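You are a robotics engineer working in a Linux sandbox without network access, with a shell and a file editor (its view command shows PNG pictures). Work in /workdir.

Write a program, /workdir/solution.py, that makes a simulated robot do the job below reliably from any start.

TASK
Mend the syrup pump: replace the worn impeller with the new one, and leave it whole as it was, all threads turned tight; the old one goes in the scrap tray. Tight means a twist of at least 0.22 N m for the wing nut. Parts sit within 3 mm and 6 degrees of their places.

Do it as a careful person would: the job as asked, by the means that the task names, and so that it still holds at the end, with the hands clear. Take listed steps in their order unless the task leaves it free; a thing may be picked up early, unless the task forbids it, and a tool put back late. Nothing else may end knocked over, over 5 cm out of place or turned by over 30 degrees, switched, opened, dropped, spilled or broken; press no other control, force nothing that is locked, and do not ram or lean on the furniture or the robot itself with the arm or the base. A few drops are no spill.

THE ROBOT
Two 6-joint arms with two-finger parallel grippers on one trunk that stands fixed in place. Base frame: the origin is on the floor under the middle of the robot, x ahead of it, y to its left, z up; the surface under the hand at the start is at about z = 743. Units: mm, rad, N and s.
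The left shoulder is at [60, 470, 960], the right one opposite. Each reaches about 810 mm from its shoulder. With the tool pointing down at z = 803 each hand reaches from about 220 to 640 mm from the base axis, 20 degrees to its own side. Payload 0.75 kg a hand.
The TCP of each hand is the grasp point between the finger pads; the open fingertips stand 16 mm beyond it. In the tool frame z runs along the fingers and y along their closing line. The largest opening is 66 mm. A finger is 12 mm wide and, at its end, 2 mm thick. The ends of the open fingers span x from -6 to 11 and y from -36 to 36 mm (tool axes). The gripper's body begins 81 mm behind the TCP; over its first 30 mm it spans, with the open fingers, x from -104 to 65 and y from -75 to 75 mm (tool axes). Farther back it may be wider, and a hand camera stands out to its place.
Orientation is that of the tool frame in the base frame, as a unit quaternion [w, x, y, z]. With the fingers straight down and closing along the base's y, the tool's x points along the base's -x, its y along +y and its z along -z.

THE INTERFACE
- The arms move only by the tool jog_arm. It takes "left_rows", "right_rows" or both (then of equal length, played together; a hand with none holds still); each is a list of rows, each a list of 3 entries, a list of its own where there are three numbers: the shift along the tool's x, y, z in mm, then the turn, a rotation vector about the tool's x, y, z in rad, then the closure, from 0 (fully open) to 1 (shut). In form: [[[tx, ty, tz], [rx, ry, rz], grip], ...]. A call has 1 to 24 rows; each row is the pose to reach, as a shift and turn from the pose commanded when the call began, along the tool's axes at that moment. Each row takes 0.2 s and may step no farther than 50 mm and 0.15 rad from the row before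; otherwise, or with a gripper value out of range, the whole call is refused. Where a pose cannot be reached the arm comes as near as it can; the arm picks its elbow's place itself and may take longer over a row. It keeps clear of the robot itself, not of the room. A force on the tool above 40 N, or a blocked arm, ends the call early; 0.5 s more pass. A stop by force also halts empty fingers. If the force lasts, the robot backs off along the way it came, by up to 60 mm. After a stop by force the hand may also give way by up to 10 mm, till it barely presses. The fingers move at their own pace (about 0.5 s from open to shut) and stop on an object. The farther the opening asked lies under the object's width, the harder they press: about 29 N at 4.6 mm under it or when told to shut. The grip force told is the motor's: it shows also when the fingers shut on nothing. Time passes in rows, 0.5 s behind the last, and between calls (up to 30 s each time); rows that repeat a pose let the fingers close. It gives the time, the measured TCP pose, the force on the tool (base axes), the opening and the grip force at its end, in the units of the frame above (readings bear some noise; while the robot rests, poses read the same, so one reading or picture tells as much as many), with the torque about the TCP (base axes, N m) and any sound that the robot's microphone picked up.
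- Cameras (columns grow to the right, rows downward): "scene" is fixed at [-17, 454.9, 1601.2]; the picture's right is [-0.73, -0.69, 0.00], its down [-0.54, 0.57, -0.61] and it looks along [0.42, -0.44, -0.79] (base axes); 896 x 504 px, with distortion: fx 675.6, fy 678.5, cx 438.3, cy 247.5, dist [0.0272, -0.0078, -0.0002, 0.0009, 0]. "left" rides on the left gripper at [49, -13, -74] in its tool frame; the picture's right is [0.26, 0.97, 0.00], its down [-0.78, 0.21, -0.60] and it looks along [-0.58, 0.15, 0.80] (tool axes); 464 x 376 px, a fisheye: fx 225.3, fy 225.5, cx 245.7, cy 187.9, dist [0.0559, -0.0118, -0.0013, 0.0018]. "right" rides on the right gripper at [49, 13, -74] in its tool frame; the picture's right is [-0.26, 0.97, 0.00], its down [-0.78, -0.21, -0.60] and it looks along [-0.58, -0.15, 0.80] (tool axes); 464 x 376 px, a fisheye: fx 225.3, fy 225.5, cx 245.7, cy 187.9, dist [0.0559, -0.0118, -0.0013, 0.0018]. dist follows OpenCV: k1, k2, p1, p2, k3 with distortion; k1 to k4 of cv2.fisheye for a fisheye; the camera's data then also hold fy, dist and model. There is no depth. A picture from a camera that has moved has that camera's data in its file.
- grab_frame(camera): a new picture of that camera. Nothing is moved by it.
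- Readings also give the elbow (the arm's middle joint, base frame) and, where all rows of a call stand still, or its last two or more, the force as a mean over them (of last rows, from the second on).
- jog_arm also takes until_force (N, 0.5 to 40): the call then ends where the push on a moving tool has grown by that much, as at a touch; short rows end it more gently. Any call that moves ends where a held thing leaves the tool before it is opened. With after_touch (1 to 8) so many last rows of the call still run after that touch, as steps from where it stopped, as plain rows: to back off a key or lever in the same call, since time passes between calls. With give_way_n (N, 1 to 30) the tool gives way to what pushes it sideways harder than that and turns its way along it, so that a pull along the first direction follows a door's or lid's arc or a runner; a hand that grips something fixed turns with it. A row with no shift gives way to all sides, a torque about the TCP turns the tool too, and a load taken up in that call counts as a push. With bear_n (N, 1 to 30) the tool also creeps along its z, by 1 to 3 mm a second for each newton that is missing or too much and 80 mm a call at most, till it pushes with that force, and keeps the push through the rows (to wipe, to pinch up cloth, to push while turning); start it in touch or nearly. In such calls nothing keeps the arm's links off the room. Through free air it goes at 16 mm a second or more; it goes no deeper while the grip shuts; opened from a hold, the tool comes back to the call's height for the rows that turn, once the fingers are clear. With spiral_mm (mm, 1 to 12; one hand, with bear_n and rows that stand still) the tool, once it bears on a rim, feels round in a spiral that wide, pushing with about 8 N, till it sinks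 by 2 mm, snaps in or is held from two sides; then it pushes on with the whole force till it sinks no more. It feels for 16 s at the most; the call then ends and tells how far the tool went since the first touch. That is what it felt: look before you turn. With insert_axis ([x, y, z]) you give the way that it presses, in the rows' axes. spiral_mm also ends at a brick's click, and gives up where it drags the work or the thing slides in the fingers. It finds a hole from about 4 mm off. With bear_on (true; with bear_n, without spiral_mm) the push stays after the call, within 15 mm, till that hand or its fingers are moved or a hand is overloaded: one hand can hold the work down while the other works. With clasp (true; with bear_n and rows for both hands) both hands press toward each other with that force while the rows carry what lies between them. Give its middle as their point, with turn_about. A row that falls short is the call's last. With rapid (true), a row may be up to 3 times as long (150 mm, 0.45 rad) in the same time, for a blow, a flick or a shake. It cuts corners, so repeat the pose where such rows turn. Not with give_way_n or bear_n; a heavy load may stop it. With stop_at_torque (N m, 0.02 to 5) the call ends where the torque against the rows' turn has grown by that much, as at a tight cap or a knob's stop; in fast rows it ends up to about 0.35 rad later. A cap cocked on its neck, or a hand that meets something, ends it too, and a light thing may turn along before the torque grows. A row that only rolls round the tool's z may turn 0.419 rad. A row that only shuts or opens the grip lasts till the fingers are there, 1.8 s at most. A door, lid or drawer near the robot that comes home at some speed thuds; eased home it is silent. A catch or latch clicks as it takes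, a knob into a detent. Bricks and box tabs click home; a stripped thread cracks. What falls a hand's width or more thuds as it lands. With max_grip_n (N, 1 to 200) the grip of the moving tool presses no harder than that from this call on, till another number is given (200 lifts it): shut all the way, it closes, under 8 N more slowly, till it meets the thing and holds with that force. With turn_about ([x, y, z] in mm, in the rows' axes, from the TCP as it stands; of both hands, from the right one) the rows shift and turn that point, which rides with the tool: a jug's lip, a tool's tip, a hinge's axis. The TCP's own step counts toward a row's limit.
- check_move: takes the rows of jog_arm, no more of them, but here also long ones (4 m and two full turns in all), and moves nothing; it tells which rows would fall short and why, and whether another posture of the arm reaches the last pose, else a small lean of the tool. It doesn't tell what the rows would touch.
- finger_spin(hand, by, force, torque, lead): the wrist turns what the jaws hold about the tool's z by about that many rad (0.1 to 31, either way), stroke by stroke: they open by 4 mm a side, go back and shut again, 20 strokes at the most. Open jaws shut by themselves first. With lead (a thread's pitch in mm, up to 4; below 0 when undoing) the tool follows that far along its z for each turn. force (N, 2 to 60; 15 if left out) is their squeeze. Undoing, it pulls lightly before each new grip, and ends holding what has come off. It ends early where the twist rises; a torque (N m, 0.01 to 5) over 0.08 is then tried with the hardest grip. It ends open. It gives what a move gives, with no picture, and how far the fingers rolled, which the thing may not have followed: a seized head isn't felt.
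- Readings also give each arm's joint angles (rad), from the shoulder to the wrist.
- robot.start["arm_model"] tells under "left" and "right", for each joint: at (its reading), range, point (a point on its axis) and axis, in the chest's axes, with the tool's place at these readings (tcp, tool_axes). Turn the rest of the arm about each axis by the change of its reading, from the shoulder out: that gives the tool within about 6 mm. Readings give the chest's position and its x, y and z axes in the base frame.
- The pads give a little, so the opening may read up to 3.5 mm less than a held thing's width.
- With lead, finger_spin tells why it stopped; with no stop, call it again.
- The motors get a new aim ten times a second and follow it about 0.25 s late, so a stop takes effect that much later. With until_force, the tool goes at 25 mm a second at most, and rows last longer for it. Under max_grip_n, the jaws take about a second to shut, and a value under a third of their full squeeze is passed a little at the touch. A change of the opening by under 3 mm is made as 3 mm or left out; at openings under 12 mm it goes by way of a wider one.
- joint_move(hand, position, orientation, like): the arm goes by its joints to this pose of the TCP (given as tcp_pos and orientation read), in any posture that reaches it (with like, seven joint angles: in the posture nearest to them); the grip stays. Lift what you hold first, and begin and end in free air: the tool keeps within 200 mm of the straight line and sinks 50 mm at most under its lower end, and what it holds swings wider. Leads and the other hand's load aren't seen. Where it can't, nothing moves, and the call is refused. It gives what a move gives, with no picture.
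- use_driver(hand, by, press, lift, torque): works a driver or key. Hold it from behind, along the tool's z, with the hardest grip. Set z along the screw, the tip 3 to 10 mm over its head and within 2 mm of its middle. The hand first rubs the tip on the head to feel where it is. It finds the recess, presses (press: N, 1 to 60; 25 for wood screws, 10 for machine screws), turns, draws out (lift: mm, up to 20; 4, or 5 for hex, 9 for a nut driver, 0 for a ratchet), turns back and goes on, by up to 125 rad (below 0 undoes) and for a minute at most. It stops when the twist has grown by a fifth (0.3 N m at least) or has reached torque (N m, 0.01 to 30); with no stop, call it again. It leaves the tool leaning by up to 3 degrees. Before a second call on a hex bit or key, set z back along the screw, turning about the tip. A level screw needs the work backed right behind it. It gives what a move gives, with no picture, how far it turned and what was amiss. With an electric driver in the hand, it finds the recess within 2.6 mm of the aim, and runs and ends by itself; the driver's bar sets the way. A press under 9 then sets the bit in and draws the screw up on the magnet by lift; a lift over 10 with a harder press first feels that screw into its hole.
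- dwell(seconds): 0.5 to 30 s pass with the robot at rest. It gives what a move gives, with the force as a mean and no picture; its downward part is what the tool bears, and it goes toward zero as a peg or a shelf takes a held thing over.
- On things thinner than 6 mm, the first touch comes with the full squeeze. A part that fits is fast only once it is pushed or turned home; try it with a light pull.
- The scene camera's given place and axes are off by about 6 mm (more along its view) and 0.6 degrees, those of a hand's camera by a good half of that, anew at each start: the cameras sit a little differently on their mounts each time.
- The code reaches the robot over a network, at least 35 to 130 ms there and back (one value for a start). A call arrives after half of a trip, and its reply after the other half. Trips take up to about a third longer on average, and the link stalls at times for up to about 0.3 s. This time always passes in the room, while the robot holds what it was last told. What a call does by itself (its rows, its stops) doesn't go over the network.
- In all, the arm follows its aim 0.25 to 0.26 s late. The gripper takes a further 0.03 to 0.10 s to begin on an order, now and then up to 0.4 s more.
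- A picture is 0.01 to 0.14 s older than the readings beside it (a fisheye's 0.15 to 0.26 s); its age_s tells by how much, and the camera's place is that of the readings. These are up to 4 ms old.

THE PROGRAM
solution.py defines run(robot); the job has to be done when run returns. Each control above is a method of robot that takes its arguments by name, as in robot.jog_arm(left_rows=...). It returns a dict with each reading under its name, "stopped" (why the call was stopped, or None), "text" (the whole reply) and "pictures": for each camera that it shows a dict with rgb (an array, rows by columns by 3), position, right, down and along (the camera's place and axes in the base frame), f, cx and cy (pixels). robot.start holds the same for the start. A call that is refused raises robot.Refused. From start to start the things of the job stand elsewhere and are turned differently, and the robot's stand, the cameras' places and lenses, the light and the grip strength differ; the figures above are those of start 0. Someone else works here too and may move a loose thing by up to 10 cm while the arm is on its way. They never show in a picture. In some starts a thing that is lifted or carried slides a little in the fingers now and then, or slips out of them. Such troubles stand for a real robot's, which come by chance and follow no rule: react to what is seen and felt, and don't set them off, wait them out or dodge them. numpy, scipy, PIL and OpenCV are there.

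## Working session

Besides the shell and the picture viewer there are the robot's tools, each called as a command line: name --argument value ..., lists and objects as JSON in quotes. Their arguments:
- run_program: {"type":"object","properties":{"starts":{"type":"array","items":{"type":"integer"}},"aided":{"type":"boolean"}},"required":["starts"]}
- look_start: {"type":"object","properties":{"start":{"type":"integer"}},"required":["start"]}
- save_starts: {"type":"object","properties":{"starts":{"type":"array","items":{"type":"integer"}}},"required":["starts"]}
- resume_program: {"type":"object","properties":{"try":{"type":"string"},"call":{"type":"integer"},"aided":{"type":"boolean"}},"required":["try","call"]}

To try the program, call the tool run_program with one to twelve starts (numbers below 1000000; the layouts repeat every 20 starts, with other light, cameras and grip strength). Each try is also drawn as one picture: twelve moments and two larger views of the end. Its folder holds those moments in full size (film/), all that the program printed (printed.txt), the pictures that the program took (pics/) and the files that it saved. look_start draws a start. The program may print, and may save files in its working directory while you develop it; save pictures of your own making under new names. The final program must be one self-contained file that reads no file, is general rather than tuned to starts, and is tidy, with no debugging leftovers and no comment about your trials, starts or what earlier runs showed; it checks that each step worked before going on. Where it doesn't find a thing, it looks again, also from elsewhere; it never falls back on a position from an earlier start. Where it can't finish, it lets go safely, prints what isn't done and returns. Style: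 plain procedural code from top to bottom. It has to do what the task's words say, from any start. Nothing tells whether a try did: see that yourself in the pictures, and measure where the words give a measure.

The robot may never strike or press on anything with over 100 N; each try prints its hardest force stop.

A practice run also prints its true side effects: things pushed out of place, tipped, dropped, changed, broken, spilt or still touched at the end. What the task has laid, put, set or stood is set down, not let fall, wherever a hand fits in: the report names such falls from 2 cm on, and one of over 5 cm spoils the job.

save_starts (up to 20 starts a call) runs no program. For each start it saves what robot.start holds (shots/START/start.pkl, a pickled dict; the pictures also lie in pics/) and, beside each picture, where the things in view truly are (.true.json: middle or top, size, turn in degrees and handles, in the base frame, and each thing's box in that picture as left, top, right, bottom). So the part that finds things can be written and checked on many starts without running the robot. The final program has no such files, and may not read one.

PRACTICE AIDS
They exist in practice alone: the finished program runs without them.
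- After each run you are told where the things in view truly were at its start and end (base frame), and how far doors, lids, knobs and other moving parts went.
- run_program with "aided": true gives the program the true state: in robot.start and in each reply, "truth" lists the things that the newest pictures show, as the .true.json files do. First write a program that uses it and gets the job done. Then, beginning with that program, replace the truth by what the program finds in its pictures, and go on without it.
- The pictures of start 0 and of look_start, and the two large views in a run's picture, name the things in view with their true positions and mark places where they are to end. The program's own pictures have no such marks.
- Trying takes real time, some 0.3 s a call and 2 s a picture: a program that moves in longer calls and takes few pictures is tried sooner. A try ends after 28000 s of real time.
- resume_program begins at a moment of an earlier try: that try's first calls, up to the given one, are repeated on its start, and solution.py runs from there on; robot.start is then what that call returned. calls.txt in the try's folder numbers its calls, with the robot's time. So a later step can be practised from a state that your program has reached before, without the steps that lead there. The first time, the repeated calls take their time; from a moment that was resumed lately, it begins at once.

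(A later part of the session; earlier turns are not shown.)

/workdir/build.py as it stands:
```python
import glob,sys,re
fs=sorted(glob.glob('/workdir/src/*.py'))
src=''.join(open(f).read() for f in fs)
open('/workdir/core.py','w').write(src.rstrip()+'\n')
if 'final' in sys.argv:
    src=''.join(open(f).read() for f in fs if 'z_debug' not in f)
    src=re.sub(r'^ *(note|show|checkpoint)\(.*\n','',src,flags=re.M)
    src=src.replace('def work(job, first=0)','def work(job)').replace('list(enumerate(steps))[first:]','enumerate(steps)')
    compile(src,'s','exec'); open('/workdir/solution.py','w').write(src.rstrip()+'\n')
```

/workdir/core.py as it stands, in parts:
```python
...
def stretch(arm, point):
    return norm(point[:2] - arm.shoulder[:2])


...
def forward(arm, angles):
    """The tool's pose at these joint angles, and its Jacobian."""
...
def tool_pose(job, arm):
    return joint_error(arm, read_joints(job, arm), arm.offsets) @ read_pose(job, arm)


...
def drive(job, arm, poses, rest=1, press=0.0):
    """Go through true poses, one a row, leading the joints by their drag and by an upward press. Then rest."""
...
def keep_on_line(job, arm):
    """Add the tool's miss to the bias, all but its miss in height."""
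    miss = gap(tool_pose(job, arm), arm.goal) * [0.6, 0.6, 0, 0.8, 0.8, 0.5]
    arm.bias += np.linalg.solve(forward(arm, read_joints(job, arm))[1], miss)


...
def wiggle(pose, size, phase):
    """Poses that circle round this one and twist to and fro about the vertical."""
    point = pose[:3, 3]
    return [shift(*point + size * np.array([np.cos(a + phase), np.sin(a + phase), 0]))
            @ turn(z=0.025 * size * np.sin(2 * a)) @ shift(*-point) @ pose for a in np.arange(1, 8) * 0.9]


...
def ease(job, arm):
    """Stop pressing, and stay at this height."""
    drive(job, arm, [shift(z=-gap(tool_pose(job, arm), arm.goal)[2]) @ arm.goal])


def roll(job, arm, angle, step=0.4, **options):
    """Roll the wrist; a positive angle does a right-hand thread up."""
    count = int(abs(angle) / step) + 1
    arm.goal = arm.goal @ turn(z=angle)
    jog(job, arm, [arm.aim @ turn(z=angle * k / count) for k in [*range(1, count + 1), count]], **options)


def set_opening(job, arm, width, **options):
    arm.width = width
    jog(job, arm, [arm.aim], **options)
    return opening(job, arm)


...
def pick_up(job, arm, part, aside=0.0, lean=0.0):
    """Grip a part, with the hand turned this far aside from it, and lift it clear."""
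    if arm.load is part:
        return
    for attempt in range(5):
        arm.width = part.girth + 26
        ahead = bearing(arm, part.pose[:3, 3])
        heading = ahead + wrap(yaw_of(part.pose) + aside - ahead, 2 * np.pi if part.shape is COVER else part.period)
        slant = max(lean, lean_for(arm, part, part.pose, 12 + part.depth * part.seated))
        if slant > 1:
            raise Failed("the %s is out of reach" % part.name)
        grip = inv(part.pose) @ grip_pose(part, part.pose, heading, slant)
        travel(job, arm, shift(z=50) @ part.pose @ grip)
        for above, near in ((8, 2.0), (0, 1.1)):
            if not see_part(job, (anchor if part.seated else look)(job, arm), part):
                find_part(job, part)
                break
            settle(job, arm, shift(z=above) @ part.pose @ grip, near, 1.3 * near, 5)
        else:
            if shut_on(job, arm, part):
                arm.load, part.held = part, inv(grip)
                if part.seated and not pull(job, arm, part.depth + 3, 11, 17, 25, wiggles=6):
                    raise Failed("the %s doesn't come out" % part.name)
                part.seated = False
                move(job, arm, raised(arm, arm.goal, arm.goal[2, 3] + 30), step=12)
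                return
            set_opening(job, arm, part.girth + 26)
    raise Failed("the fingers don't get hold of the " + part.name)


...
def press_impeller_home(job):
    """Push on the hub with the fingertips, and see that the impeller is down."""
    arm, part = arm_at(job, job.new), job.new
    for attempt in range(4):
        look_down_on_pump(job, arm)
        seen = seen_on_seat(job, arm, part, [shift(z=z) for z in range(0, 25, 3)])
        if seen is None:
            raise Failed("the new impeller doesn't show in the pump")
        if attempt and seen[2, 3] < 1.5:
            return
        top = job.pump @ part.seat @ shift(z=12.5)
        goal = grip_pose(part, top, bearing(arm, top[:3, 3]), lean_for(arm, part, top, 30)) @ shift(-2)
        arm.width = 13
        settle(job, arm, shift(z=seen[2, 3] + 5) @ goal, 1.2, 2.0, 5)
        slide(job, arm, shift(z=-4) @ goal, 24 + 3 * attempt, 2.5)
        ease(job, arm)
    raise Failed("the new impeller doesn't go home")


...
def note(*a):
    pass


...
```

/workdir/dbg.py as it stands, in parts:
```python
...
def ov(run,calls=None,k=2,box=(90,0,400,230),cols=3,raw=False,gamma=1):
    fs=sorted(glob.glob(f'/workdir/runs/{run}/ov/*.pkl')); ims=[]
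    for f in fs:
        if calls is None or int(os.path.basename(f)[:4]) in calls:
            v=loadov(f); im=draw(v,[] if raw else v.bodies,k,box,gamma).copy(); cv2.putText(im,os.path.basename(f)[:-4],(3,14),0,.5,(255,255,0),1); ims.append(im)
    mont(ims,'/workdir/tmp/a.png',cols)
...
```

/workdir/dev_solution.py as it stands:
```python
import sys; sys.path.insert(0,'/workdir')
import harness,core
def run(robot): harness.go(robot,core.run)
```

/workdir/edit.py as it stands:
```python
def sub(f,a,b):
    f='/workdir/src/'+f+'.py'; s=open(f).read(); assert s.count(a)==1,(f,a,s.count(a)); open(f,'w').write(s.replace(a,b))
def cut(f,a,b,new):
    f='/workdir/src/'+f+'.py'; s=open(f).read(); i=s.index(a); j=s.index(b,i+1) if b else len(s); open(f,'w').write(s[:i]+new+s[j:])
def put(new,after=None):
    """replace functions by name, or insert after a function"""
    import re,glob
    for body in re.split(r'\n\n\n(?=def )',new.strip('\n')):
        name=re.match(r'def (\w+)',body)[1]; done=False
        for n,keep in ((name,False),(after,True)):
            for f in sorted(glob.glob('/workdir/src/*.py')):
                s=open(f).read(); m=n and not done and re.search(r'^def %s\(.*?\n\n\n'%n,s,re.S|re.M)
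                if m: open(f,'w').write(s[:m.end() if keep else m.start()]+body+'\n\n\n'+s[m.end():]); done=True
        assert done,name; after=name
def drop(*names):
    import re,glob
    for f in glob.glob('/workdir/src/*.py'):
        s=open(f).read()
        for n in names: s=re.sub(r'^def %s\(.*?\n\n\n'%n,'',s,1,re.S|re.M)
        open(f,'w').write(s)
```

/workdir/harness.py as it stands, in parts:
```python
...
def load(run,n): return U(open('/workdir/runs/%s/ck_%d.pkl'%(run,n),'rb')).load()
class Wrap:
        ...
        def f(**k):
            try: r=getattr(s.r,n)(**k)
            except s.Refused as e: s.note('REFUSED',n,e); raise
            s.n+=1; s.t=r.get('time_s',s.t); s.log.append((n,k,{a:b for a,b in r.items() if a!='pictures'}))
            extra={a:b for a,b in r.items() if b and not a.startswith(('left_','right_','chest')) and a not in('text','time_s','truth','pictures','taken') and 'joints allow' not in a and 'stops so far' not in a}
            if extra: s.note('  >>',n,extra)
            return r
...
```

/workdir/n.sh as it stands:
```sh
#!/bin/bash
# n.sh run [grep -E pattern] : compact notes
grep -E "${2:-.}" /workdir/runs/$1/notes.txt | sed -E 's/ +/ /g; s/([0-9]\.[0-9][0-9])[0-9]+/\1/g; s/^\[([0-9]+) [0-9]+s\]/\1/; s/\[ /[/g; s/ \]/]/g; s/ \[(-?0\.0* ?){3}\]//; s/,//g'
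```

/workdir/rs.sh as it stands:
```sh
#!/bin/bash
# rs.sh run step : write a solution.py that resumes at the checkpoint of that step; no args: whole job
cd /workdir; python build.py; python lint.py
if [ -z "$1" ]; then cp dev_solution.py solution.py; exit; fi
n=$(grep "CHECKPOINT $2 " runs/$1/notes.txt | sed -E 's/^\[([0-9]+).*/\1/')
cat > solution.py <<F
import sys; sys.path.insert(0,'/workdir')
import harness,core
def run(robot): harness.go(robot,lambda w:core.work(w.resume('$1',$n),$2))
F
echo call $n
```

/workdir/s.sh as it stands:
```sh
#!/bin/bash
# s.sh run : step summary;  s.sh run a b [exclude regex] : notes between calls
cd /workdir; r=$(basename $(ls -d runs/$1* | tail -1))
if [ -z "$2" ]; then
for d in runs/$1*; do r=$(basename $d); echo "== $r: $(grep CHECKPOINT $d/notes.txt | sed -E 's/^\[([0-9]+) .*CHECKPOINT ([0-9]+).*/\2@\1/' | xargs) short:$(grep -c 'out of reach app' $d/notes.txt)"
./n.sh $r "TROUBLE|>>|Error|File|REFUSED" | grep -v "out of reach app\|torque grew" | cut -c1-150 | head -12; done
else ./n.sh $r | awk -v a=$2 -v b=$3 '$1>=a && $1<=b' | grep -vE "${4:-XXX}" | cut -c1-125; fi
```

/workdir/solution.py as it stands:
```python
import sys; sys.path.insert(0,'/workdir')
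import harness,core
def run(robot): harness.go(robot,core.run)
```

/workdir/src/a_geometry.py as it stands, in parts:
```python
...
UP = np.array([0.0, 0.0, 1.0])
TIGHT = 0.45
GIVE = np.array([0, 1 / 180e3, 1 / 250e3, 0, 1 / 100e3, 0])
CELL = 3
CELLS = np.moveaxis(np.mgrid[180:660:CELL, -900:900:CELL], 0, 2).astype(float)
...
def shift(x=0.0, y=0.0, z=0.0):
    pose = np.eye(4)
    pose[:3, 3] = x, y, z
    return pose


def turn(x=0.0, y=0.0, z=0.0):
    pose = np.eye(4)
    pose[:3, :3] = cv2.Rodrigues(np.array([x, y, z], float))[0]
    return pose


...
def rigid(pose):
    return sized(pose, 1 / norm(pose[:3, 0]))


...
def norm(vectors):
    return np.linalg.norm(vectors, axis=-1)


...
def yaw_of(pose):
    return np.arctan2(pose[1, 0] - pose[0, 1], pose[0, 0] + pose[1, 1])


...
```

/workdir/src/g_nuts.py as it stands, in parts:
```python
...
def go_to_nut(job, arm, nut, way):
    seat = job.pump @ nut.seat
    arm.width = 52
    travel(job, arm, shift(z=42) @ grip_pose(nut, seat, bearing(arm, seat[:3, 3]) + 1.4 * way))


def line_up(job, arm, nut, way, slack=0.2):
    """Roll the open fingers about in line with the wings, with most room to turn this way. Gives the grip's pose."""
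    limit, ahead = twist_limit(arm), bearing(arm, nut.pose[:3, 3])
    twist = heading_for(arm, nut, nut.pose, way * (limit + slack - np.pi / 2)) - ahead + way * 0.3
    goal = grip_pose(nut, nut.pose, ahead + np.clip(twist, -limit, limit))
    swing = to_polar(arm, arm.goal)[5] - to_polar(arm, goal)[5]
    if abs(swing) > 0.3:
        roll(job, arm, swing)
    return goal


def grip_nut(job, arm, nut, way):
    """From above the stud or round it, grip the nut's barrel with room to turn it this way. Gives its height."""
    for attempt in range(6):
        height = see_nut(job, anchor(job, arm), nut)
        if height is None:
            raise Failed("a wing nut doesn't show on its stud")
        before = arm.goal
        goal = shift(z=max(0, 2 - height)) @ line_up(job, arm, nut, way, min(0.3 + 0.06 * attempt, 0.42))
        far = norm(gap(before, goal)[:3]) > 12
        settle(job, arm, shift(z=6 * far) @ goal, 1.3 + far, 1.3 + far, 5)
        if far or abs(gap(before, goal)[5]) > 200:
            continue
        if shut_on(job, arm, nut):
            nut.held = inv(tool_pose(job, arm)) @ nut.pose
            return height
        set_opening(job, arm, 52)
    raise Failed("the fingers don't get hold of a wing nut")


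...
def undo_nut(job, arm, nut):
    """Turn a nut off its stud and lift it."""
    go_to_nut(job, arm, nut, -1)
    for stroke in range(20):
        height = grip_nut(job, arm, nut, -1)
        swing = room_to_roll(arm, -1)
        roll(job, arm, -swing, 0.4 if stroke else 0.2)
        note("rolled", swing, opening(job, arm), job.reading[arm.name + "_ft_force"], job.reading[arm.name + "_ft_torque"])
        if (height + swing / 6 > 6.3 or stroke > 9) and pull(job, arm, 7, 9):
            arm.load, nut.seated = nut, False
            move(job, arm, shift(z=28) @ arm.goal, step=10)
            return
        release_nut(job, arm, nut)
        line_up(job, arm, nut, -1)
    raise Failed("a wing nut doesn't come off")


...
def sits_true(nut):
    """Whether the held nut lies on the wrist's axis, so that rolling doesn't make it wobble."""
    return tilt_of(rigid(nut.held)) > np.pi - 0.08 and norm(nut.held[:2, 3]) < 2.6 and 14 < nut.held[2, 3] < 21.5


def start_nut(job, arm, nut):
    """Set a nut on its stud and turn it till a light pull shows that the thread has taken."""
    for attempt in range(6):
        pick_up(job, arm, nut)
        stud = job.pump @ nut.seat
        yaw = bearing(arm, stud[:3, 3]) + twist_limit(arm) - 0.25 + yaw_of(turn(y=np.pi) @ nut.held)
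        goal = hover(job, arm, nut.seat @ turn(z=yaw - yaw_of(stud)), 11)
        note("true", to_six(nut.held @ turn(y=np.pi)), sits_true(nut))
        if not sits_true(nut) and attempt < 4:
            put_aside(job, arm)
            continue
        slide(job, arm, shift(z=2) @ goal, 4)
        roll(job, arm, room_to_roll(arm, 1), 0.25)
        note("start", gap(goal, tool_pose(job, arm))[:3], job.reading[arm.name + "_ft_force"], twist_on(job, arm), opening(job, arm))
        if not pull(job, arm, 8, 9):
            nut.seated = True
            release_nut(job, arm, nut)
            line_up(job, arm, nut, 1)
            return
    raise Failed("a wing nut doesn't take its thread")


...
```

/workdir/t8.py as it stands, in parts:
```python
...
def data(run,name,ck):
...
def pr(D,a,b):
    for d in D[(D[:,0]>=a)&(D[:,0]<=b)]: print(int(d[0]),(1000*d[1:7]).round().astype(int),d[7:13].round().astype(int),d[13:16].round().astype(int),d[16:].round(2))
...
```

run_program --starts '[21]'

```text
start 21: the program ran to its end; ended at 473 s after 280 calls; force stops 0; side effects: none; picture: runs/022_start21/film.png
truly, at the start (base frame, mm): syrup pump middle [300.0, -205.0, 794.0], turned -98.0 degrees; new impeller middle [380.0, -456.0, 770.0], turned 33.0 degrees; pump cover middle [267.0, -201.0, 847.0], turned -98.0 degrees; wing nut middle [311.0, -207.0, 851.0], turned -125.0 degrees; wing nut middle [233.0, -147.0, 850.0], turned -98.0 degrees; wing nut middle [220.0, -244.0, 851.0], turned 121.0 degrees; scrap tray top [393.0, 133.0, 745.0], turned -118.0 degrees; scrap tray middle [393.0, 133.0, 754.0], turned -118.0 degrees; spares board middle [347.0, -439.0, 745.0], turned -97.0 degrees; deli cup middle [660.0, 127.0, 778.0], turned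 -2.0 degrees; pump leaflet middle [681.0, -236.0, 880.0], turned -92.0 degrees; drip insert middle [284.0, 371.0, 754.0], turned -84.0 degrees
truly, at the end (base frame, mm): syrup pump middle [314.0, -284.0, 794.0], turned -134.0 degrees; new impeller middle [375.0, -484.0, 770.0], turned 37.0 degrees; pump cover middle [291.0, -260.0, 847.0], turned -134.0 degrees; wing nut middle [450.0, -281.0, 752.0], turned 23.0 degrees; wing nut middle [465.0, -214.0, 752.0], turned 30.0 degrees; wing nut middle [226.0, -267.0, 852.0], turned 31.0 degrees; scrap tray top [393.0, 133.0, 745.0], turned -118.0 degrees; spares board middle [340.0, -474.0, 745.0], turned -92.0 degrees
Gave up: the pump doesn't show where it stood. Not done: take off wing nut 3; take off the cover; find the worn impeller; put the worn impeller in the scrap tray; put the new impeller on the shaft; press the new impeller home; put the cover on; turn wing nut 1 tight; turn wing nut 2 tight; turn wing nut 3 tight.
```

```bash
cd /workdir; ./s.sh 022
```

```text
== 022_start21: 0@0 1@20 2@40 3@46 4@141 5@245 99@279 short:0
256 >> jog_arm {'stopped': 'stopped in row 16 (right hand): the arm was blocked (hand on something outside); the commanded pose is now the measured on
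256 TROUBLE take_off_nut stopped in row 16 (right hand): the arm was blocked (hand on something outside); the commanded pose is now the measured one
261 TROUBLE take_off_nut the pump doesn't show where it stood
266 TROUBLE take_off_nut the pump doesn't show where it stood
271 TROUBLE take_off_nut the pump doesn't show where it stood
276 TROUBLE take_off_nut the pump doesn't show where it stood
```

View /workdir/runs/022_start21/film.png

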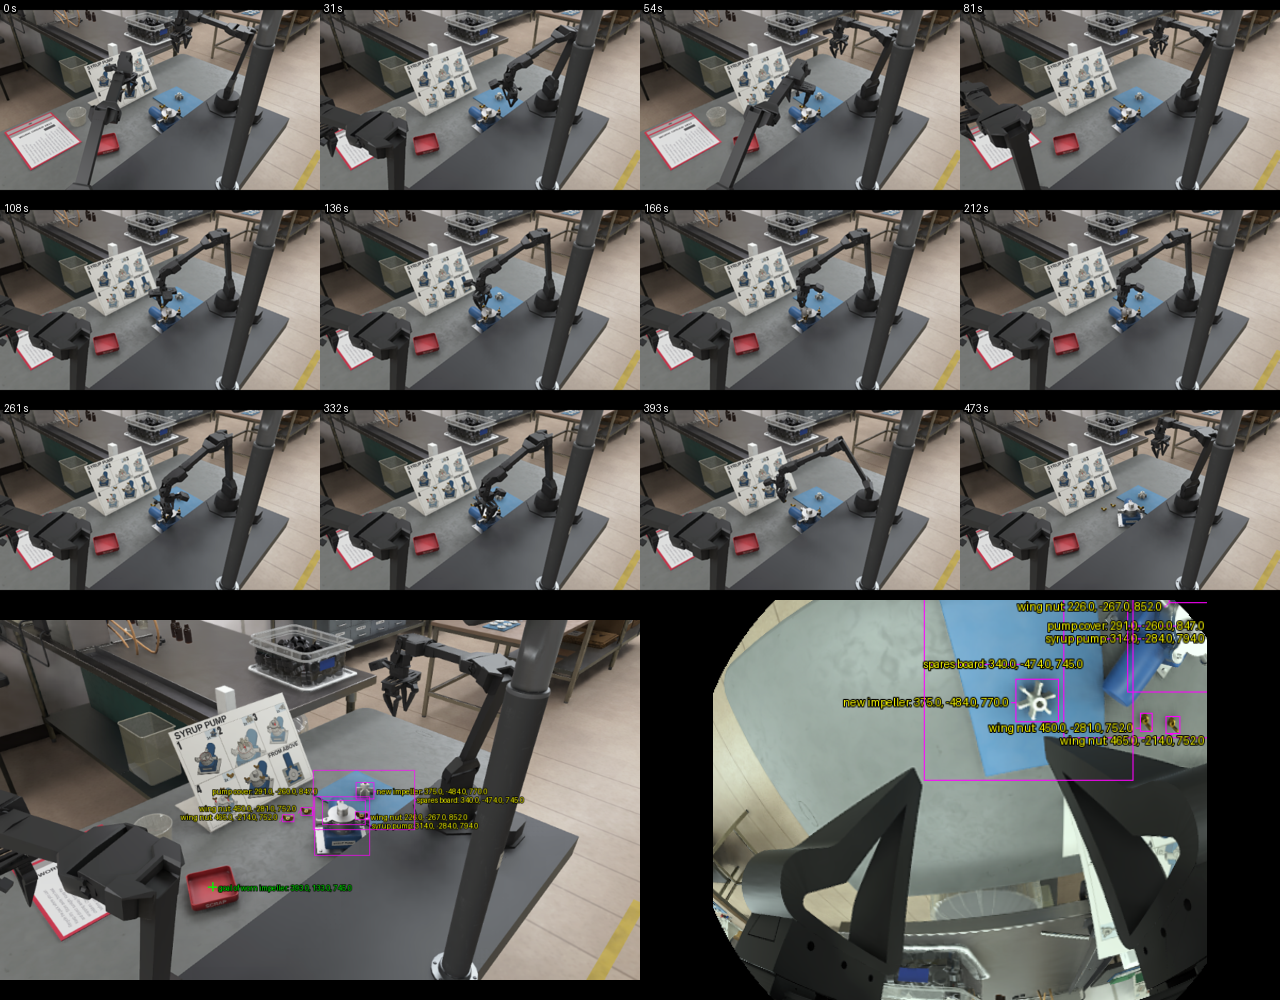

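```bash
cd /workdir && ./s.sh 022 238 262; python - <<'E'
from t8 import *
D=data('022_start21','right',('022_start21',0))
pr(D,244,258)
ov('022_start21',range(245,262),k=1,box=(0,0,464,376),cols=3)
E
```

```text
238 slide 0.00 0 [1.2 0.2 15.8 0.9 -0.6 -0.4] [0.2 0.9 14.0]
239 slide 1.70 0 [1.3 0.2 15.8 0.1 -0.9 -0.] [0.9 1.9 14.3]
240 slide 3.80 0 [1.2 0.2 15.6 0.3 -1.3 -0.] [2.8 2.3 15.9]
241 slide 5.60 0 [1.2 0.2 15.6 0.3 -1.3 -0.] [0.8 0.5 18.0]
242 slide 6.00 1 [1.2 0.2 15.5 0.3 -1.3 -0.] [5.1 2.9 17.1]
245 CHECKPOINT 5 take off wing nut 3
247 anchor 0.55 [0. 1. -0. 8. 3. -5.]
247 nut 1.00 0.52 [0.08 -0.00 2.31 0. -0. 1.20]
249 settle 1 [-0. -0. -2. -0. 0.3 0.7]
250 anchor 0.64 [3. 2. -1. 7. 2. -3.]
250 nut 0.82 0.59 [0.15 0.27 1.98 -0. 0.00 1.20]
251 settle 1 [0.6 -0.4 0.6 0. 0.4 0.1]
252 shut wing nut 12.30 32.40
254 rolled 5.19 12.30 [-1.3 -2.3 11.6] [0.19 -0.11 -0.08]
256 >> jog_arm {'stopped': 'stopped in row 16 (right hand): the arm was blocked (hand on something outside); the commanded po
256 TROUBLE take_off_nut stopped in row 16 (right hand): the arm was blocked (hand on something outside); the commanded pose 
261 anchor 0.05 [2. 1. -0. 8. -4. -19.]
261 anchor 0.05 [1. 0. 0. 3. -2. -13.] [1.50 -1.54 -0.00]
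261 TROUBLE take_off_nut the pump doesn't show where it stood
244 [ 543  721 1520   51  888    3] [  2 -28  10   5  -1  -2] [ 9 -2 -4] [ 0.04 -0.09 -0.01]
245 [ 543  658 1518   49  958    3] [  2 -35  -2   7   4  -2] [ 2  0 -5] [-0.04 -0.25 -0.01]
246 [ 927 -133 2290   51  970 1386] [ 4  7  6  9 -1  0] [1 0 5] [-0.06  0.28  0.02]
248 [ 929 -129 2292   49  970 2251] [ 2  3  4 10 -1 -1] [ 0 -1  2] [-0.01  0.    0.  ]
249 [ 932  -56 2339   52  850 2260] [ 3  8  9 13 -8 -6] [0 1 5] [-0.04  0.22  0.08]
251 [ 930  -33 2351   54  815 2253] [ -1   7   8  15  -5 -11] [1 1 4] [-0.04  0.24  0.06]
252 [ 930  -33 2351   54  815 2253] [ -1   7   8  15  -5 -11] [2 1 3] [0.02 0.21 0.02]
253 [  930   -33  2351    56   815 -2536] [ -1   7   8  11  -5 -18] [-2  2 13] [-0.05 -0.11  0.  ]
254 [  930   -33  2351    56   815 -2932] [ -1   7   8  12  -5 -22] [-3  0 12] [ 0.02 -0.22 -0.08]
255 [  930   -33  2351    56   815 -2937] [ -1   7   8  12  -5 -17] [0 0 3] [ 0.05 -0.04 -0.04]
257 [ 956  -28 2361   79  827 2136] [-2 13 -5 -2  2  4] [-4 -1  0] [ 0.01 -0.08 -0.04]
258 [ 956  -26 2361   79  827 2136] [-2 11 -5 -2  2  4] [-3 -1  2] [0.02 0.2  0.03]
```

View /workdir/tmp/a.png

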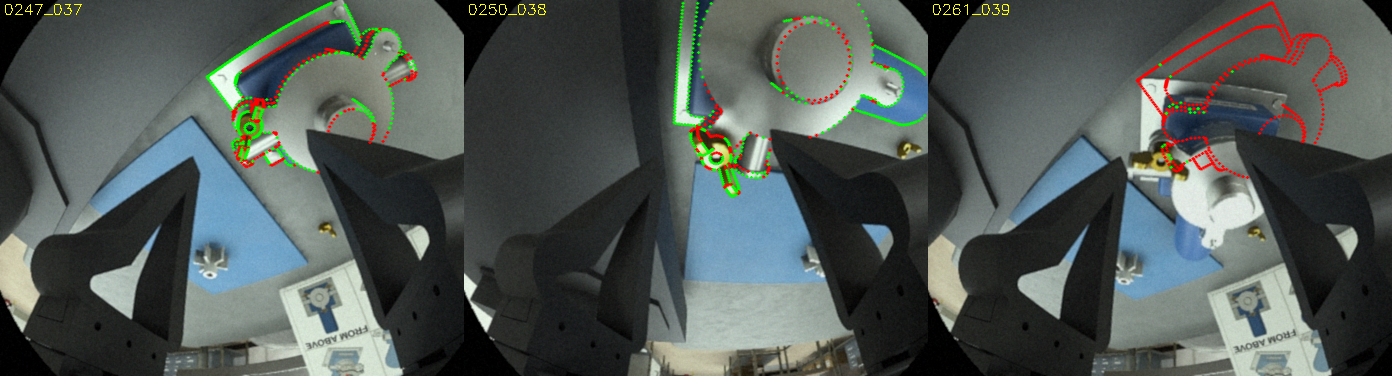

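```bash
cd /workdir && python - <<'E'
from t8 import *
L=pickle.load(open('runs/022_start21/log.pkl','rb'))
for i in range(252,259):
    n,k,r=L[i]; rows=k.get('right_rows'); print(i,r['time_s'],len(rows),np.round(rows[-1][0],1),np.round(rows[-1][1],2),round(rows[-1][2],2),r['right_grip_width'],r['right_finger_force'],r['right_tcp_pos'],r['right_joint angles'],r['right_ft_force'],r['right_ft_torque'])
job=harness.load('022_start21',245); print(job.scale,job.pump[:3,3],job.arms[1].offsets*1000,job.arms[1].calibration*1000)
D=data('022_start21','right',('022_start21',0))
prev=None
for d in D:
    if prev is not None and abs(d[6]-prev[6])>2 and d[0]<245: r=L[int(d[0])][2]; print(int(d[0]),r['right_grip_width'],(1000*d[1:7]).round().astype(int),d[7:13].round().astype(int),d[13:16].round().astype(int),d[16:].round(2))
    prev=d
E
./s.sh 022 46 245 "settle|slide|rolled|shut" | awk '{$1=$1};1' | cut -c1-62 | paste - - | head -34
```

```text
252 418.5 1 [ 0.  0. -0.] [0. 0. 0.] 1.0 12.3 32.4 [215.9, -247.9, 858.2] [0.93, -0.033, 0.0, 2.351, 0.054, 0.815, 2.253] [0.1, 2.4, 3.1] [-0.16, 0.13, 0.02]
253 424.0 24 [ 0.  0. -0.] [0.   0.   1.49] 1.0 12.3 32.8 [215.3, -247.5, 858.3] [0.93, -0.033, 0.0, 2.351, 0.056, 0.815, -2.536] [-2.8, -0.6, 13.4] [0.06, -0.1, 0.0]
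254 425.3 3 [-0.  0. -0.] [-0.   0.  -0.4] 1.0 12.3 33.1 [215.4, -247.7, 858.3] [0.93, -0.033, 0.0, 2.351, 0.056, 0.815, -2.932] [-1.3, -2.3, 11.6] [0.19, -0.11, -0.08]
255 426.4 1 [ 0. -0. -0.] [0. 0. 0.] 0.21 52.4 0.0 [215.4, -247.7, 858.3] [0.93, -0.033, 0.0, 2.351, 0.056, 0.815, -2.937] [0.1, -0.4, 3.1] [0.06, 0.02, -0.04]
256 430.0 16 [ 0. -0. -0.] [ 0.    0.   -0.41] 0.21 52.4 0.0 [204.0, -247.6, 854.9] [0.953, -0.028, 0.0, 2.361, 0.079, 0.829, 2.14] [0.7, -0.4, -1.4] [0.0, -0.09, 0.06]
257 431.0 2 [-0.1  0.1  2. ] [ 0.01 -0.    0.  ] 0.21 52.4 0.0 [203.1, -247.2, 854.7] [0.956, -0.028, 0.0, 2.361, 0.079, 0.827, 2.136] [-1.6, -4.2, 0.2] [0.07, -0.03, -0.04]
258 431.9 1 [0. 0. 0.] [-0. -0. -0.] 0.15 56.3 0.0 [203.1, -247.3, 854.6] [0.956, -0.026, 0.0, 2.361, 0.079, 0.827, 2.136] [-0.8, -3.6, 2.5] [-0.16, 0.13, 0.03]
0.9485512928251113 [ 245.536 -196.043  837.065] [ 47.15   14.144  -8.555 -58.052  -4.598  10.88 ] [ 46.171  15.094  -7.996 -62.58   -4.797  14.712]
55 12.9 [  784   216  2009    70   916 -1777] [ -2   5   8   7  -3 -12] [ 0  2 10] [-0.1  -0.16  0.  ]
58 52.4 [ 780  216 2014   72  915  534] [ 2  5  3  7 -1  0] [ 0 -1  3] [ 0.02 -0.02  0.05]
63 12.3 [  784   218  2000    65   934 -2936] [ -1   3  -1   7 -15 -12] [-11   1   8] [ 0.03 -0.03 -0.1 ]
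65 52.4 [ 780  218 1998   61  923 2922] [ 3  3  1 12 -4 -1] [-1  0  2] [0.05 0.08 0.04]
69 12.0 [  780   209  2011    72   913 -2939] [  2 -23   6   8   2 -16] [8 0 0] [-0.03  0.18 -0.05]
71 52.1 [ 780  209 2011   68  920  565] [  2 -23   6  12  -3  -2] [ 6 -1 -4] [0.02 0.03 0.  ]
77 12.3 [  784   211  2004    65   929 -2937] [ -2   5  -5   8 -10 -16] [-10   1  11] [-0.08 -0.15  0.  ]
79 52.4 [ 782  213 2000   61  918 2922] [ 0  3 -1 12  1 -5] [-5  0  1] [ 0.02 -0.17 -0.01]
83 12.3 [  782   204  2012    70   929 -2943] [ -2 -21   4  10  -7 -15] [7 0 0] [ 0.03  0.37 -0.04]
85 52.1 [ 782  204 2012   68  927  559] [ -1 -21   4  13  -3   0] [ 2  1 -4] [-0.06 -0.27  0.02]
90 12.3 [  782   215  1995    70   946 -2948] [ -2   3   0   5 -18 -11] [-6  2 13] [ 0.02  0.33 -0.08]
92 52.4 [ 780  215 1995   63  930 2916] [ 0  3  0 13 -2 -6] [-2  0  2] [ 0.06  0.26 -0.02]
96 12.9 [  780   202  2007    72   927 -2948] [  0 -22   9  11  -4 -13] [6 0 1] [-0.12 -0.07 -0.02]
104 51.8 [ 780  202 2012   72  932  525] [0 0 3 6 0 1] [2 0 2] [0.03 0.13 0.01]
109 12.3 [  784   209  1995    63   949 -2937] [  0   5  -3  10 -13 -12] [-8  0 10] [ 0.04  0.03 -0.1 ]
117 52.4 [ 780  206 2002   65  920 2916] [ 0  3  2 11 -2 -9] [-4  0  1] [ 0.06 -0.26  0.  ]
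121 12.9 [  782   199  2005    68   934 -2950] [ -1 -22   5  10  -3 -10] [8 0 0] [ 0.04  0.19 -0.05]
127 12.9 [ 466  276 1627   75 1239 -389] [-3  7 -9  6  3  5] [-10   2  -2] [-0.05 -0.22 -0.02]
149 12.9 [ 1058   220  1998    58   918 -1754] [  1   2   8  13   1 -20] [2 0 9] [ 0.05 -0.22 -0.08]
152 51.8 [1059  220 2004   58  920  360] [ 0  2  2 14  0 -6] [2 0 2] [0.05 0.16 0.  ]
154 51.8 [1058  220 2004   58  920 2920] [ 1  2  2 14 -1 -2] [2 0 3] [0.02 0.22 0.04]
158 12.3 [ 1058   222  1993    59   934 -2937] [ -1   0   0  16  -9 -14] [-7  2  8] [-0.07 -0.19 -0.04]
160 52.1 [1054  222 1993   58  929  756] [ 3  0  0 18 -3 -5] [-6  0 -1] [-0.03 -0.24  0.03]
165 12.3 [ 1054   222  1991    66   934 -2943] [ -2   2   0  12 -12 -13] [-6  1 12] [-0.1  -0.1  -0.06]
167 52.4 [1051  222 1991   61  923 2923] [ 1  2  0 17 -1 -9] [-2 -1  2] [0.02 0.2  0.05]
171 12.3 [ 1056   216  2000    66   922 -2939] [  1 -23   5  16   1 -18] [6 0 0] [ 0.03 -0.05 -0.08]
173 52.1 [1056  216 2000   66  925  571] [  1 -23   5  17   0  -5] [ 6  0 -2] [0.01 0.11 0.  ]
178 12.3 [ 1059   223  1990    59   944 -2937] [ -2   2  -1  15 -16 -25] [-8  0 11] [ 0.08 -0.16 -0.18]
180 52.4 [1058  225 1990   59  929 2911] [-1  0 -1 15 -1 -3] [-5  1  0] [-0.03 -0.25  0.01]
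184 12.9 [ 1054   213  1998    66   929 -2946] [  2 -26   6  12   3  -9] [ 5  1 -1] [-0.06 -0.15 -0.07]
186 52.1 [1052  213 1998   66  932  562] [  4 -26   5  13   2  -6] [ 7 -1 -2] [ 0.06  0.17 -0.01]
191 12.3 [ 1061   218  1988    54   948 -2944] [  2   3  -3  15 -15 -17] [-8  0  9] [ 0.    0.01 -0.09]
193 52.4 [1061  220 1986   54  934 2916] [ 2  1 -1 15 -1 -7] [-7  0 -1] [-0.03 -0.22 -0.01]
197 12.9 [ 1056   208  1995    66   935 -2950] [  1 -23   6  13   1 -13] [4 0 0] [ 0.02 -0.24 -0.09]
205 52.1 [1054  209 1991   63  948  541] [ 2 -2  6 13 -4 -3] [3 0 2] [-0.04  0.07  0.04]
210 12.3 [ 1066   209  1998    49   944 -2936] [  1  -3   5  17  -9 -19] [-1  0  9] [ 0.03 -0.19 -0.06]
218 52.4 [1058  208 2004   63  927 2899] [ 2 -4  1 12 -5 -1] [-2  1  0] [0.   0.04 0.05]
225 12.9 [ 1063   199  2005    61   937 -2946] [  1   3   9  16  -1 -18] [0 1 3] [ 0.05 -0.19 -0.07]
231 12.9 [ 628  396 1443   58 1306 -473] [-3  4 -5  9 -2  2] [-10   1  -2] [ 0.03 -0.25 -0.02]
46 merit 0.53 [384. -450. 742.41]	46 merit 0.18 [375. -450. 742.41]
46 merit 0.16 [261. -255. 742.41]	46 merit 0.14 [492. -414. 742.41]
46 merit 0.66 [381. -450. 742.41]	46 merit 0.18 [486. -552. 742.41]
46 merit 0.18 [387. -432. 742.41]	46 merit 0.16 [576. -366. 742.41]
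46 find new impeller [(array([383. -450. 744.]) 0.57) (array([	46 CHECKPOINT 3 take off wing nut 1
48 anchor 0.64 [1. -1. 0. -5. 0. 4.]	48 nut 0.97 0.65 [0.24 -0.17 0.35 -0. 0. 1.10]
52 anchor 0.59 [2. -3. -0. -5. 1. 4.]	52 nut 1.00 0.59 [0.01 -0.33 1.26 0.00 0. 1.10]
59 anchor 0.68 [-1. -1. 1. -1. -0. -1.]	59 nut 1.00 0.57 [0.17 0.15 1.86 -0.00 0. 0.36]
66 anchor 0.56 [2. -3. 1. -6. 1. 4.]	66 nut 1.00 0.60 [-0.00 -0.17 3.00 0.00 0.00 1.08]
72 anchor 0.67 [-1. -1. 0. -2. -1. -3.]	72 nut 1.00 0.58 [0.19 0.12 3.49 -0. 0. 0.33]
80 anchor 0.56 [2. -3. 1. -7. 1. 2.]	80 nut 1.00 0.59 [-0.21 -0.40 4.16 0.00 0. 1.08]
86 anchor 0.69 [-0. -1. 1. -2. -1. 0.]	86 nut 1.00 0.64 [0.27 0.13 4.84 -0.00 0. 0.31]
93 anchor 0.56 [2. -2. -0. -6. 1. 4.]	93 nut 1.00 0.60 [-0.10 -0.27 5.65 0.00 0. 1.09]
105 anchor 0.64 [-0. -1. 0. -2. -1. -1.]	105 nut 1.00 0.66 [0.30 0.16 6.44 -0.00 0.00 0.63]
118 anchor 0.57 [2. -2. 0. -6. -0. 4.]	118 nut 1.00 0.62 [0.00 -0.29 7.31 0.00 0. 1.1]
129 held 0.53 [-0.43 0.37 -0.44 0.00 -0.00 -0.00]	129 aside [447. -273. 738.41] 35.89
141 CHECKPOINT 4 take off wing nut 2	143 anchor 0.57 [-1. -1. -4. 3. 5. -7.]
143 nut 0.98 0.68 [-0.00 0.17 -0.95 -0. 0.00 2.62]	146 anchor 0.55 [-2. -1. -1. 1. 0. -3.]
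146 nut 0.91 0.57 [0.17 0.08 1.10 -0. -0.00 2.61]	153 anchor 0.47 [-1. 1. -2. -0. -1. 0.]
153 nut 0.99 0.70 [0.29 -0.1 0.78 0.00 0.00 2.21]	156 anchor 0.59 [-2. -1. 0. -1. -3. -2.]
156 nut 1.00 0.58 [-0.03 0.15 1.36 0. -0.00 2.21]	161 anchor 0.48 [-0. -1. -2. 1. -0. -1.]
161 nut 0.99 0.57 [0.31 -0.04 2.04 0.00 0. 1.65]	168 anchor 0.56 [-2. -1. -1. -2. -2. -1.]
168 nut 1.00 0.58 [-0.1 0.30 2.64 -0.00 -0.00 2.39]	174 anchor 0.48 [-4. 0. -5. 5. 1. 4.]
174 nut 1.00 0.59 [0.43 -0.21 3.68 0.00 0.00 1.64]	181 anchor 0.54 [-2. 1. -1. -1. -5. 3.]
181 nut 1.00 0.63 [-0.09 0.25 4.28 -0.00 -0.00 2.40]	187 anchor 0.48 [-4. 0. -5. 4. 0. 7.]
187 nut 0.97 0.66 [0.40 -0.35 5.21 0.00 0.00 1.97]	194 anchor 0.54 [-2. -0. -1. -2. -5. 3.]
194 nut 1.00 0.58 [-0.10 0.29 5.62 -0.00 -0.00 2.40]	206 anchor 0.41 [-5. 0. -5. -0. -6. 17.]
206 anchor 0.50 [-1. -1. -2. 8. 1. 1.] [-3.45 -1.17 0.02]	206 nut 0.97 0.64 [0.1 -0.53 6.53 0.00 0. 1.96]
219 anchor 0.55 [1. -1. -1. 5. 0. -4.]	219 nut 1.00 0.59 [-0.18 0.05 7.05 -0. -0.00 2.41]
233 held 0.51 [1.25 -0.42 -1.08 -0. 0.00 0.00]	233 aside [459. -204. 738.41] 33.28
245 CHECKPOINT 5 take off wing nut 3	
```

```bash
cd /workdir && ./s.sh 022 96 126 "settle|anchor|nut|rolled" | cut -c1-80| paste - -; ./s.sh 022 197 230 "settle|anchor|nut|rolled"| cut -c1-80 | paste - -; ./n.sh 022_start21 drag
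```

```text
97 slide 0.00 0 [-0. 0.7 -6.9 0.3 0.3 -1.3] [2.9 5.0 -12.5]	98 slide 2.90 0 [-0. 0.7 -6.7 0.3 0.3 0.3] [0.9 4.6 -18.3]
99 slide 5.80 0 [-0.1 0.7 -6.6 0.2 0.3 0.3] [0.5 1.7 -20.0]	100 slide 8.70 0 [-0.1 0.7 -6.5 0.2 0.3 0.3] [1.9 2.3 -21.5]
101 slide 9.00 1 [-0.1 0.7 -6.5 0.2 0.3 0.3] [1.0 4.5 -22.8]	110 slide 0.00 0 [-2.1 -0.7 -6.8 -1.7 1.7 -1.2] [-2.2 -0.8 -2.9]
111 slide 2.90 0 [-2.2 -0.8 -6.8 -1.2 1.5 0.] [2.8 3.9 -3.4]	112 slide 5.90 0 [-2.2 -0.8 -6.7 -0.9 0.7 0.1] [1.1 4.2 -7.0]
113 slide 8.80 0 [-2.1 -0.7 -6.7 -0.9 0.7 0.1] [-0.4 2.2 -8.8]	114 slide 9.00 1 [-2.1 -0.7 -6.7 -0.9 0.7 0.1] [-0.8 2.6 -9.3]
122 slide 0.00 0 [-1. -0.1 -5.3 -0.6 0.3 -0.6] [-0.7 0.7 -5.6]	123 slide 1.80 0 [-0. 0.4 -2.2 0.1 -0.7 1.] [-0.4 1.1 -6.6]
124 slide 2.60 0 [0.7 -0. 2.3 0.8 -0.5 0.9] [0.0 0.8 -6.5]	
198 slide 0.00 0 [-1.8 -0.4 -6.6 -0.8 1.1 0.1] [-0.4 2.9 -14.2]	199 slide 2.70 0 [-1.8 -0.4 -6.6 -1.1 0.9 0.1] [-0.6 3.5 -13.0]
200 slide 5.70 0 [-1.8 -0.3 -6.6 -1.1 0.9 0.7] [-2.4 0.8 -16.4]	201 slide 8.70 0 [-1.8 -0.3 -6.5 -1.1 0.9 0.7] [-2.6 0.7 -19.7]
202 slide 9.00 1 [-1.5 -0.5 -5.9 -1.5 0.7 1.] [-4.2 -3.8 -20.1]	211 slide 0.00 0 [-1.6 -1.2 -6.8 -1.8 0.4 0.] [-0.1 2.1 -7.0]
212 slide 2.90 0 [-1.6 -1.1 -6.7 -1.4 1.1 1.6] [2.1 3.7 -7.6]	213 slide 5.80 0 [-1.6 -1.1 -6.7 -1.4 1.1 1.3] [-3.4 -3.1 -13.5]
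214 slide 8.80 0 [-1.6 -1.1 -6.7 -1.4 1.1 1.3] [-2.4 -2.3 -15.1]	215 slide 9.00 1 [-1.6 -1.1 -6.6 -1.4 1.1 1.3] [-2.2 -2.1 -16.3]
226 slide 0.00 0 [-1.1 -1. -5.6 -0.6 0.8 0.5] [1.0 1.2 -6.9]	227 slide 2.00 0 [-0.7 -0.4 -2.8 0.4 0.4 0.8] [-0.1 -0.5 -6.4]
228 slide 3.10 0 [0.5 0.2 0.5 0.1 -0.8 0.7] [-0.4 0.0 -6.4]	
5 drag right [1.46 -20.65 -8.81 9.12 -1.97 -2.87] [-0.53 7.34 3.18 12.12 -1.97 -5.87]
25 drag left [-0.56 -27.36 6.36 7.02 -6.53 -0.88] [-1.56 3.63 8.36 7.02 -2.53 -0.88]
```

```bash
cd /workdir && python - <<'E'
from t8 import *
for run in ['019_start2','020_start2','021_start2','022_start21','009_start9','012_start9','016_start9']:
  try: L=pickle.load(open(f'runs/{run}/log.pkl','rb'))
  except Exception: continue
  for h in ('right','left'):
    R=[r for n,k,r in L[:480] if h+'_rows' in k]; out={}
    for a,b in zip(R,R[1:]):
        d=np.array(b[h+'_tcp_pos'])-a[h+'_tcp_pos']; st=norm(np.array(b[h+'_tcp_pos'][:2])-[60,470*SIDE[h]])
        if abs(d[2])>(5 if d[2]<0 else 15) and norm(d[:2])<abs(d[2]): out.setdefault((int(np.sign(d[2])),int(st//100)),[]).append(b[h+'_ft_force'][2])
    print(run,h,' '.join('%+d/%d:%.1f±%.1f(%d)'%(*k,np.median(v),np.std(v),len(v)) for k,v in sorted(out.items())))
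L=pickle.load(open(f'runs/022_start21/log.pkl','rb'))
print([L[i][2]['right_ft_force'] for i in (4,5)],[L[i][2]['left_ft_force'] for i in (24,25)]); print([L[i][2]['left_ft_force'][2] for i in range(97,104)])
print([a for a in L[5][2] if 'force' in a],[a for a in L[98][2] if 'force' in a], L[98][2]['text'][-400:])
E
```

```text
019_start2 right -1/2:4.0±0.3(3) -1/3:4.0±1.1(3) -1/4:3.2±0.2(4) +1/2:-4.3±0.0(1) +1/3:-6.0±1.1(5) +1/4:-6.3±0.0(1)
019_start2 left -1/5:-0.8±3.1(4) +1/5:-4.8±0.1(2)
020_start2 right -1/2:3.8±1.9(5) -1/3:3.8±0.4(5) -1/4:3.6±0.8(40) -1/6:1.2±3.0(3) +1/2:-6.5±0.2(2) +1/3:-6.2±0.6(2) +1/4:-5.7±1.3(18) +1/6:-5.9±0.0(1)
020_start2 left 
021_start2 right -1/2:4.3±0.2(3) -1/3:4.7±2.5(5) -1/4:3.1±2.0(17) -1/6:2.9±0.5(3) +1/2:-9.1±3.4(2) +1/3:-5.8±0.2(2) +1/4:-5.0±2.0(9) +1/5:-4.2±0.0(1) +1/6:-4.6±0.0(1)
021_start2 left 
022_start21 right -1/2:4.3±0.4(5) -1/3:3.2±0.6(8) -1/4:3.1±0.4(6) +1/2:-5.8±0.5(5) +1/3:-6.3±0.7(3) +1/4:-5.2±0.2(2)
022_start21 left -1/5:-1.9±2.8(3) +1/5:-4.8±0.3(2)
009_start9 right -1/2:3.6±0.1(2) -1/4:4.0±0.2(5) +1/2:-6.9±0.0(1) +1/4:-4.5±1.3(2)
009_start9 left -1/5:0.7±2.2(4) +1/5:-4.5±0.9(2)
012_start9 right -1/3:3.1±0.4(3) -1/4:3.4±0.2(3) -1/6:2.3±0.0(1) +1/3:-5.9±0.0(1) +1/4:-6.3±0.0(1) +1/6:-4.6±0.0(1)
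012_start9 left 
016_start9 right +1/4:-5.5±0.0(1)
016_start9 left 
[[1.3, 0.1, -4.9], [-0.2, 0.8, 2.6]] [[-0.3, 3.7, -5.1], [-2.1, 10.6, -3.4]]
[1.8, 0.5, 1.6, 1.7, 1.8, 2.3, 1.5]
['left_ft_force', 'left_mean force', 'left_finger_force', 'right_ft_force', 'right_mean force', 'right_finger_force'] ['left_ft_force', 'left_finger_force', 'right_ft_force', 'right_finger_force'] 13]
right_ft_force: [0.9, 4.6, -18.3]
right_ft_torque: [0.22, -0.31, 0.01]
right_grip_width: 12.9
right_finger_force: 33.9
right_joint angles: [0.78, 0.202, 0.0, 2.007, 0.072, 0.93, -2.957]
right_elbow: [144.0, -387.0, 1242.2]
right joints allow a turn about the tool's z of: [5.934, 0.0]
chest position: [0.2, 0.1, 960.1]
chest axes: [[1.0, 0.0, -0.0002], [0.0, 1.0, -0.0001], [0.0002, 0.0001, 1.0]]
```

```bash
cd /workdir && python - <<'E'
from t8 import *
for run,ck,end in [('022_start21',('022_start21',0),250),('020_start2',('019_start2',45),430),('021_start2',('020_start2',313),520)]:
    D=data(run,'right',ck); D=D[D[:,0]<end]; arm=harness.load(*ck).arms[1]; out={}
    for a,b in zip(D,D[1:]):
        st=stretch(arm,forward(arm,b[1:7])[0][:3,3])
        if 0.01<abs(b[2]-a[2])<0.3: out.setdefault((int(np.sign(b[2]-a[2])),int(st//70*70+35)),[]).append(b[8])
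    print(run,' '.join('%+d/%d:%.0f(%d)'%(*k,np.median(v),len(v)) for k,v in sorted(out.items())))
E
./n.sh 022_start21 settle | awk '{print $3}' | sort | uniq -c | xargs; ./n.sh 020_start2 settle | awk '{print $3}' | sort | uniq -c | xargs
```

```text
022_start21 -1/245:-15(2) -1/315:-20(2) -1/385:-29(2) -1/455:-31(2) +1/245:8(1) +1/315:7(5) +1/385:5(5) +1/455:4(10)
020_start2 -1/245:-22(1) -1/315:-19(2) -1/385:-23(3) -1/455:-31(12) +1/315:7(7) +1/385:8(5) +1/455:7(20)
021_start2 -1/245:-29(1) -1/385:-22(3) -1/455:-20(10) -1/665:-62(1) +1/315:8(3) +1/385:8(4) +1/455:6(11) +1/665:-6(2)
1 0 18 1 6 2 1 4
5 0 45 1 40 2 8 3 1 4 2 5
```

```bash
cd /workdir && python - <<'E'
from edit import *
put('''
def push_on(job, arm, way):
    """The force that resists the tool on its way up (1) or down (-1), less the joints' friction."""
    return -way * (job.reading[arm.name + "_ft_force"][2] + 1) - max(1.3e5 * arm.drag[1], 4)


def slide(job, arm, goal, force, step=1.5, wiggles=0):
    """Go straight up or down to a pose with about this force at most, wiggling where the way is barred.

    Gives how far short it ends; the tool then still presses.
    """
    rise = gap(tool_pose(job, arm), goal)[2]
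    way, short, press, barred, stuck = np.sign(rise), abs(rise), 0.0, 0, False
    while short > 0 and barred < wiggles + 2 and abs(job.reading[arm.name + "_ft_force"][2]) < 34:
        if press < 5 and not stuck:
            keep_on_line(job, arm)
        pose = shift(z=way * (step - short)) @ goal
        shake = wiggle(pose, min(1 + 0.4 * barred, 3.5), 2.4 * barred) if wiggles and stuck else []
        drive(job, arm, [*shake, pose], rest=1, press=way * press)
        gain, spare = short - way * gap(tool_pose(job, arm), goal)[2], force - push_on(job, arm, way)
        note("slide", round(press, 1), barred, gap(goal, tool_pose(job, arm)).round(1)[:3], job.reading[arm.name + "_ft_force"])
        short, press = short - gain, np.clip(press + min(step - 0.7 * gain, spare), 0, force + 5)
        stuck = spare < 1.5 or press == force + 5
        barred += stuck and gain < step / 2
    return max(short, 0)


def pull(job, arm, rise, *forces, wiggles=0):
    """Pull on what is gripped, with these forces in turn. Gives whether it came up."""
    goal = shift(z=rise) @ tool_pose(job, arm)
    came = any(slide(job, arm, goal, force, 2.5, wiggles) == 0 for force in forces)
    ease(job, arm)
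    return came


def grip_pose(part, pose, heading, lean=0.0):
    """The tool pose that grips a part at this pose, the fingers leaning out toward the heading."""
    return (rigid(pose @ shift(z=part.hold)) @ turn(z=heading - yaw_of(pose)) @ turn(y=np.pi - lean)
            @ shift(0 if part.shape is NUT else -1, 0, -10))
''')
s=open('src/g_nuts.py').read()
s=s.replace('arm.width = 52','arm.width = WING_ROOM * job.scale').replace('set_opening(job, arm, 52)','set_opening(job, arm, WING_ROOM * job.scale)')
open('src/g_nuts.py','w').write(s)
sub('a_geometry','TIGHT = 0.45\n','TIGHT = 0.45\nWING_ROOM = 45\n')
sub('g_nuts','''        roll(job, arm, swing)
''','''        roll(job, arm, swing, stop_at_torque=0.4)
''')
sub('g_nuts','(height + swing / 6 > 6.3 or stroke > 9) and pull(job, arm, 7, 9)','(height + swing / 6 > 6.5 or stroke > 9) and pull(job, arm, 7, 6 if stroke < 12 else 9)')
sub('g_nuts','pull(job, arm, 8, 9)','pull(job, arm, 8, 7)')
sub('h_job','pull(job, arm, 8, 9)','pull(job, arm, 8, 8)')
sub('g_nuts','norm(nut.held[:2, 3]) < 2.6','norm(nut.held[:2, 3]) < 2')
sub('g_nuts','slide(job, arm, shift(z=2) @ goal, 4)','slide(job, arm, shift(z=2) @ goal, 5)')
sub('f_work','pull(job, arm, part.depth + 3, 11, 17, 25, wiggles=6)','pull(job, arm, part.depth + 3, 10, 14, 19, 25, wiggles=6)')
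sub('h_job','24 + 3 * attempt, 2.5)','26 + attempt, 2.5)')
E
./rs.sh
```

```text
unused {'VANE'}
long [] lines 1512
```

run_program --starts '[28]'

```text
start 28: the program ran to its end; ended at 468 s after 287 calls; force stops 0; side effects: ip cover is still touched; picture: runs/023_start28/film.png
truly, at the start (base frame, mm): syrup pump middle [425.0, -175.0, 791.0], turned -79.0 degrees; new impeller middle [440.0, -535.0, 765.0], turned -31.0 degrees; pump cover middle [390.0, -182.0, 849.0], turned -79.0 degrees; wing nut middle [437.0, -172.0, 854.0], turned -177.0 degrees; wing nut middle [335.0, -138.0, 854.0], turned -173.0 degrees; wing nut middle [356.0, -243.0, 853.0], turned -139.0 degrees; scrap tray top [497.0, 105.0, 737.0], turned -106.0 degrees; scrap tray middle [497.0, 105.0, 745.0], turned -106.0 degrees; drip insert middle [361.0, 325.0, 746.0], turned -83.0 degrees
truly, at the end (base frame, mm): syrup pump middle [425.0, -175.0, 791.0], turned -79.0 degrees; new impeller middle [440.0, -535.0, 765.0], turned -31.0 degrees; pump cover middle [341.0, -571.0, 1029.0], turned -120.0 degrees; wing nut middle [384.0, -684.0, 744.0], turned 139.0 degrees; wing nut middle [383.0, -762.0, 744.0], turned 129.0 degrees; wing nut middle [310.0, -694.0, 744.0], turned 130.0 degrees; worn impeller middle [376.0, -184.0, 826.0], turned -79.0 degrees; scrap tray top [497.0, 105.0, 737.0], turned -106.0 degrees; spares board middle [439.0, -502.0, 738.0], turned -90.0 degrees; drip insert middle [361.0, 325.0, 746.0], turned -83.0 degrees
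Gave up: there is no room to put down the cover. Not done: take off the cover; find the worn impeller; put the worn impeller in the scrap tray; put the new impeller on the shaft; press the new impeller home; put the cover on; turn wing nut 1 tight; turn wing nut 2 tight; turn wing nut 3 tight.
```

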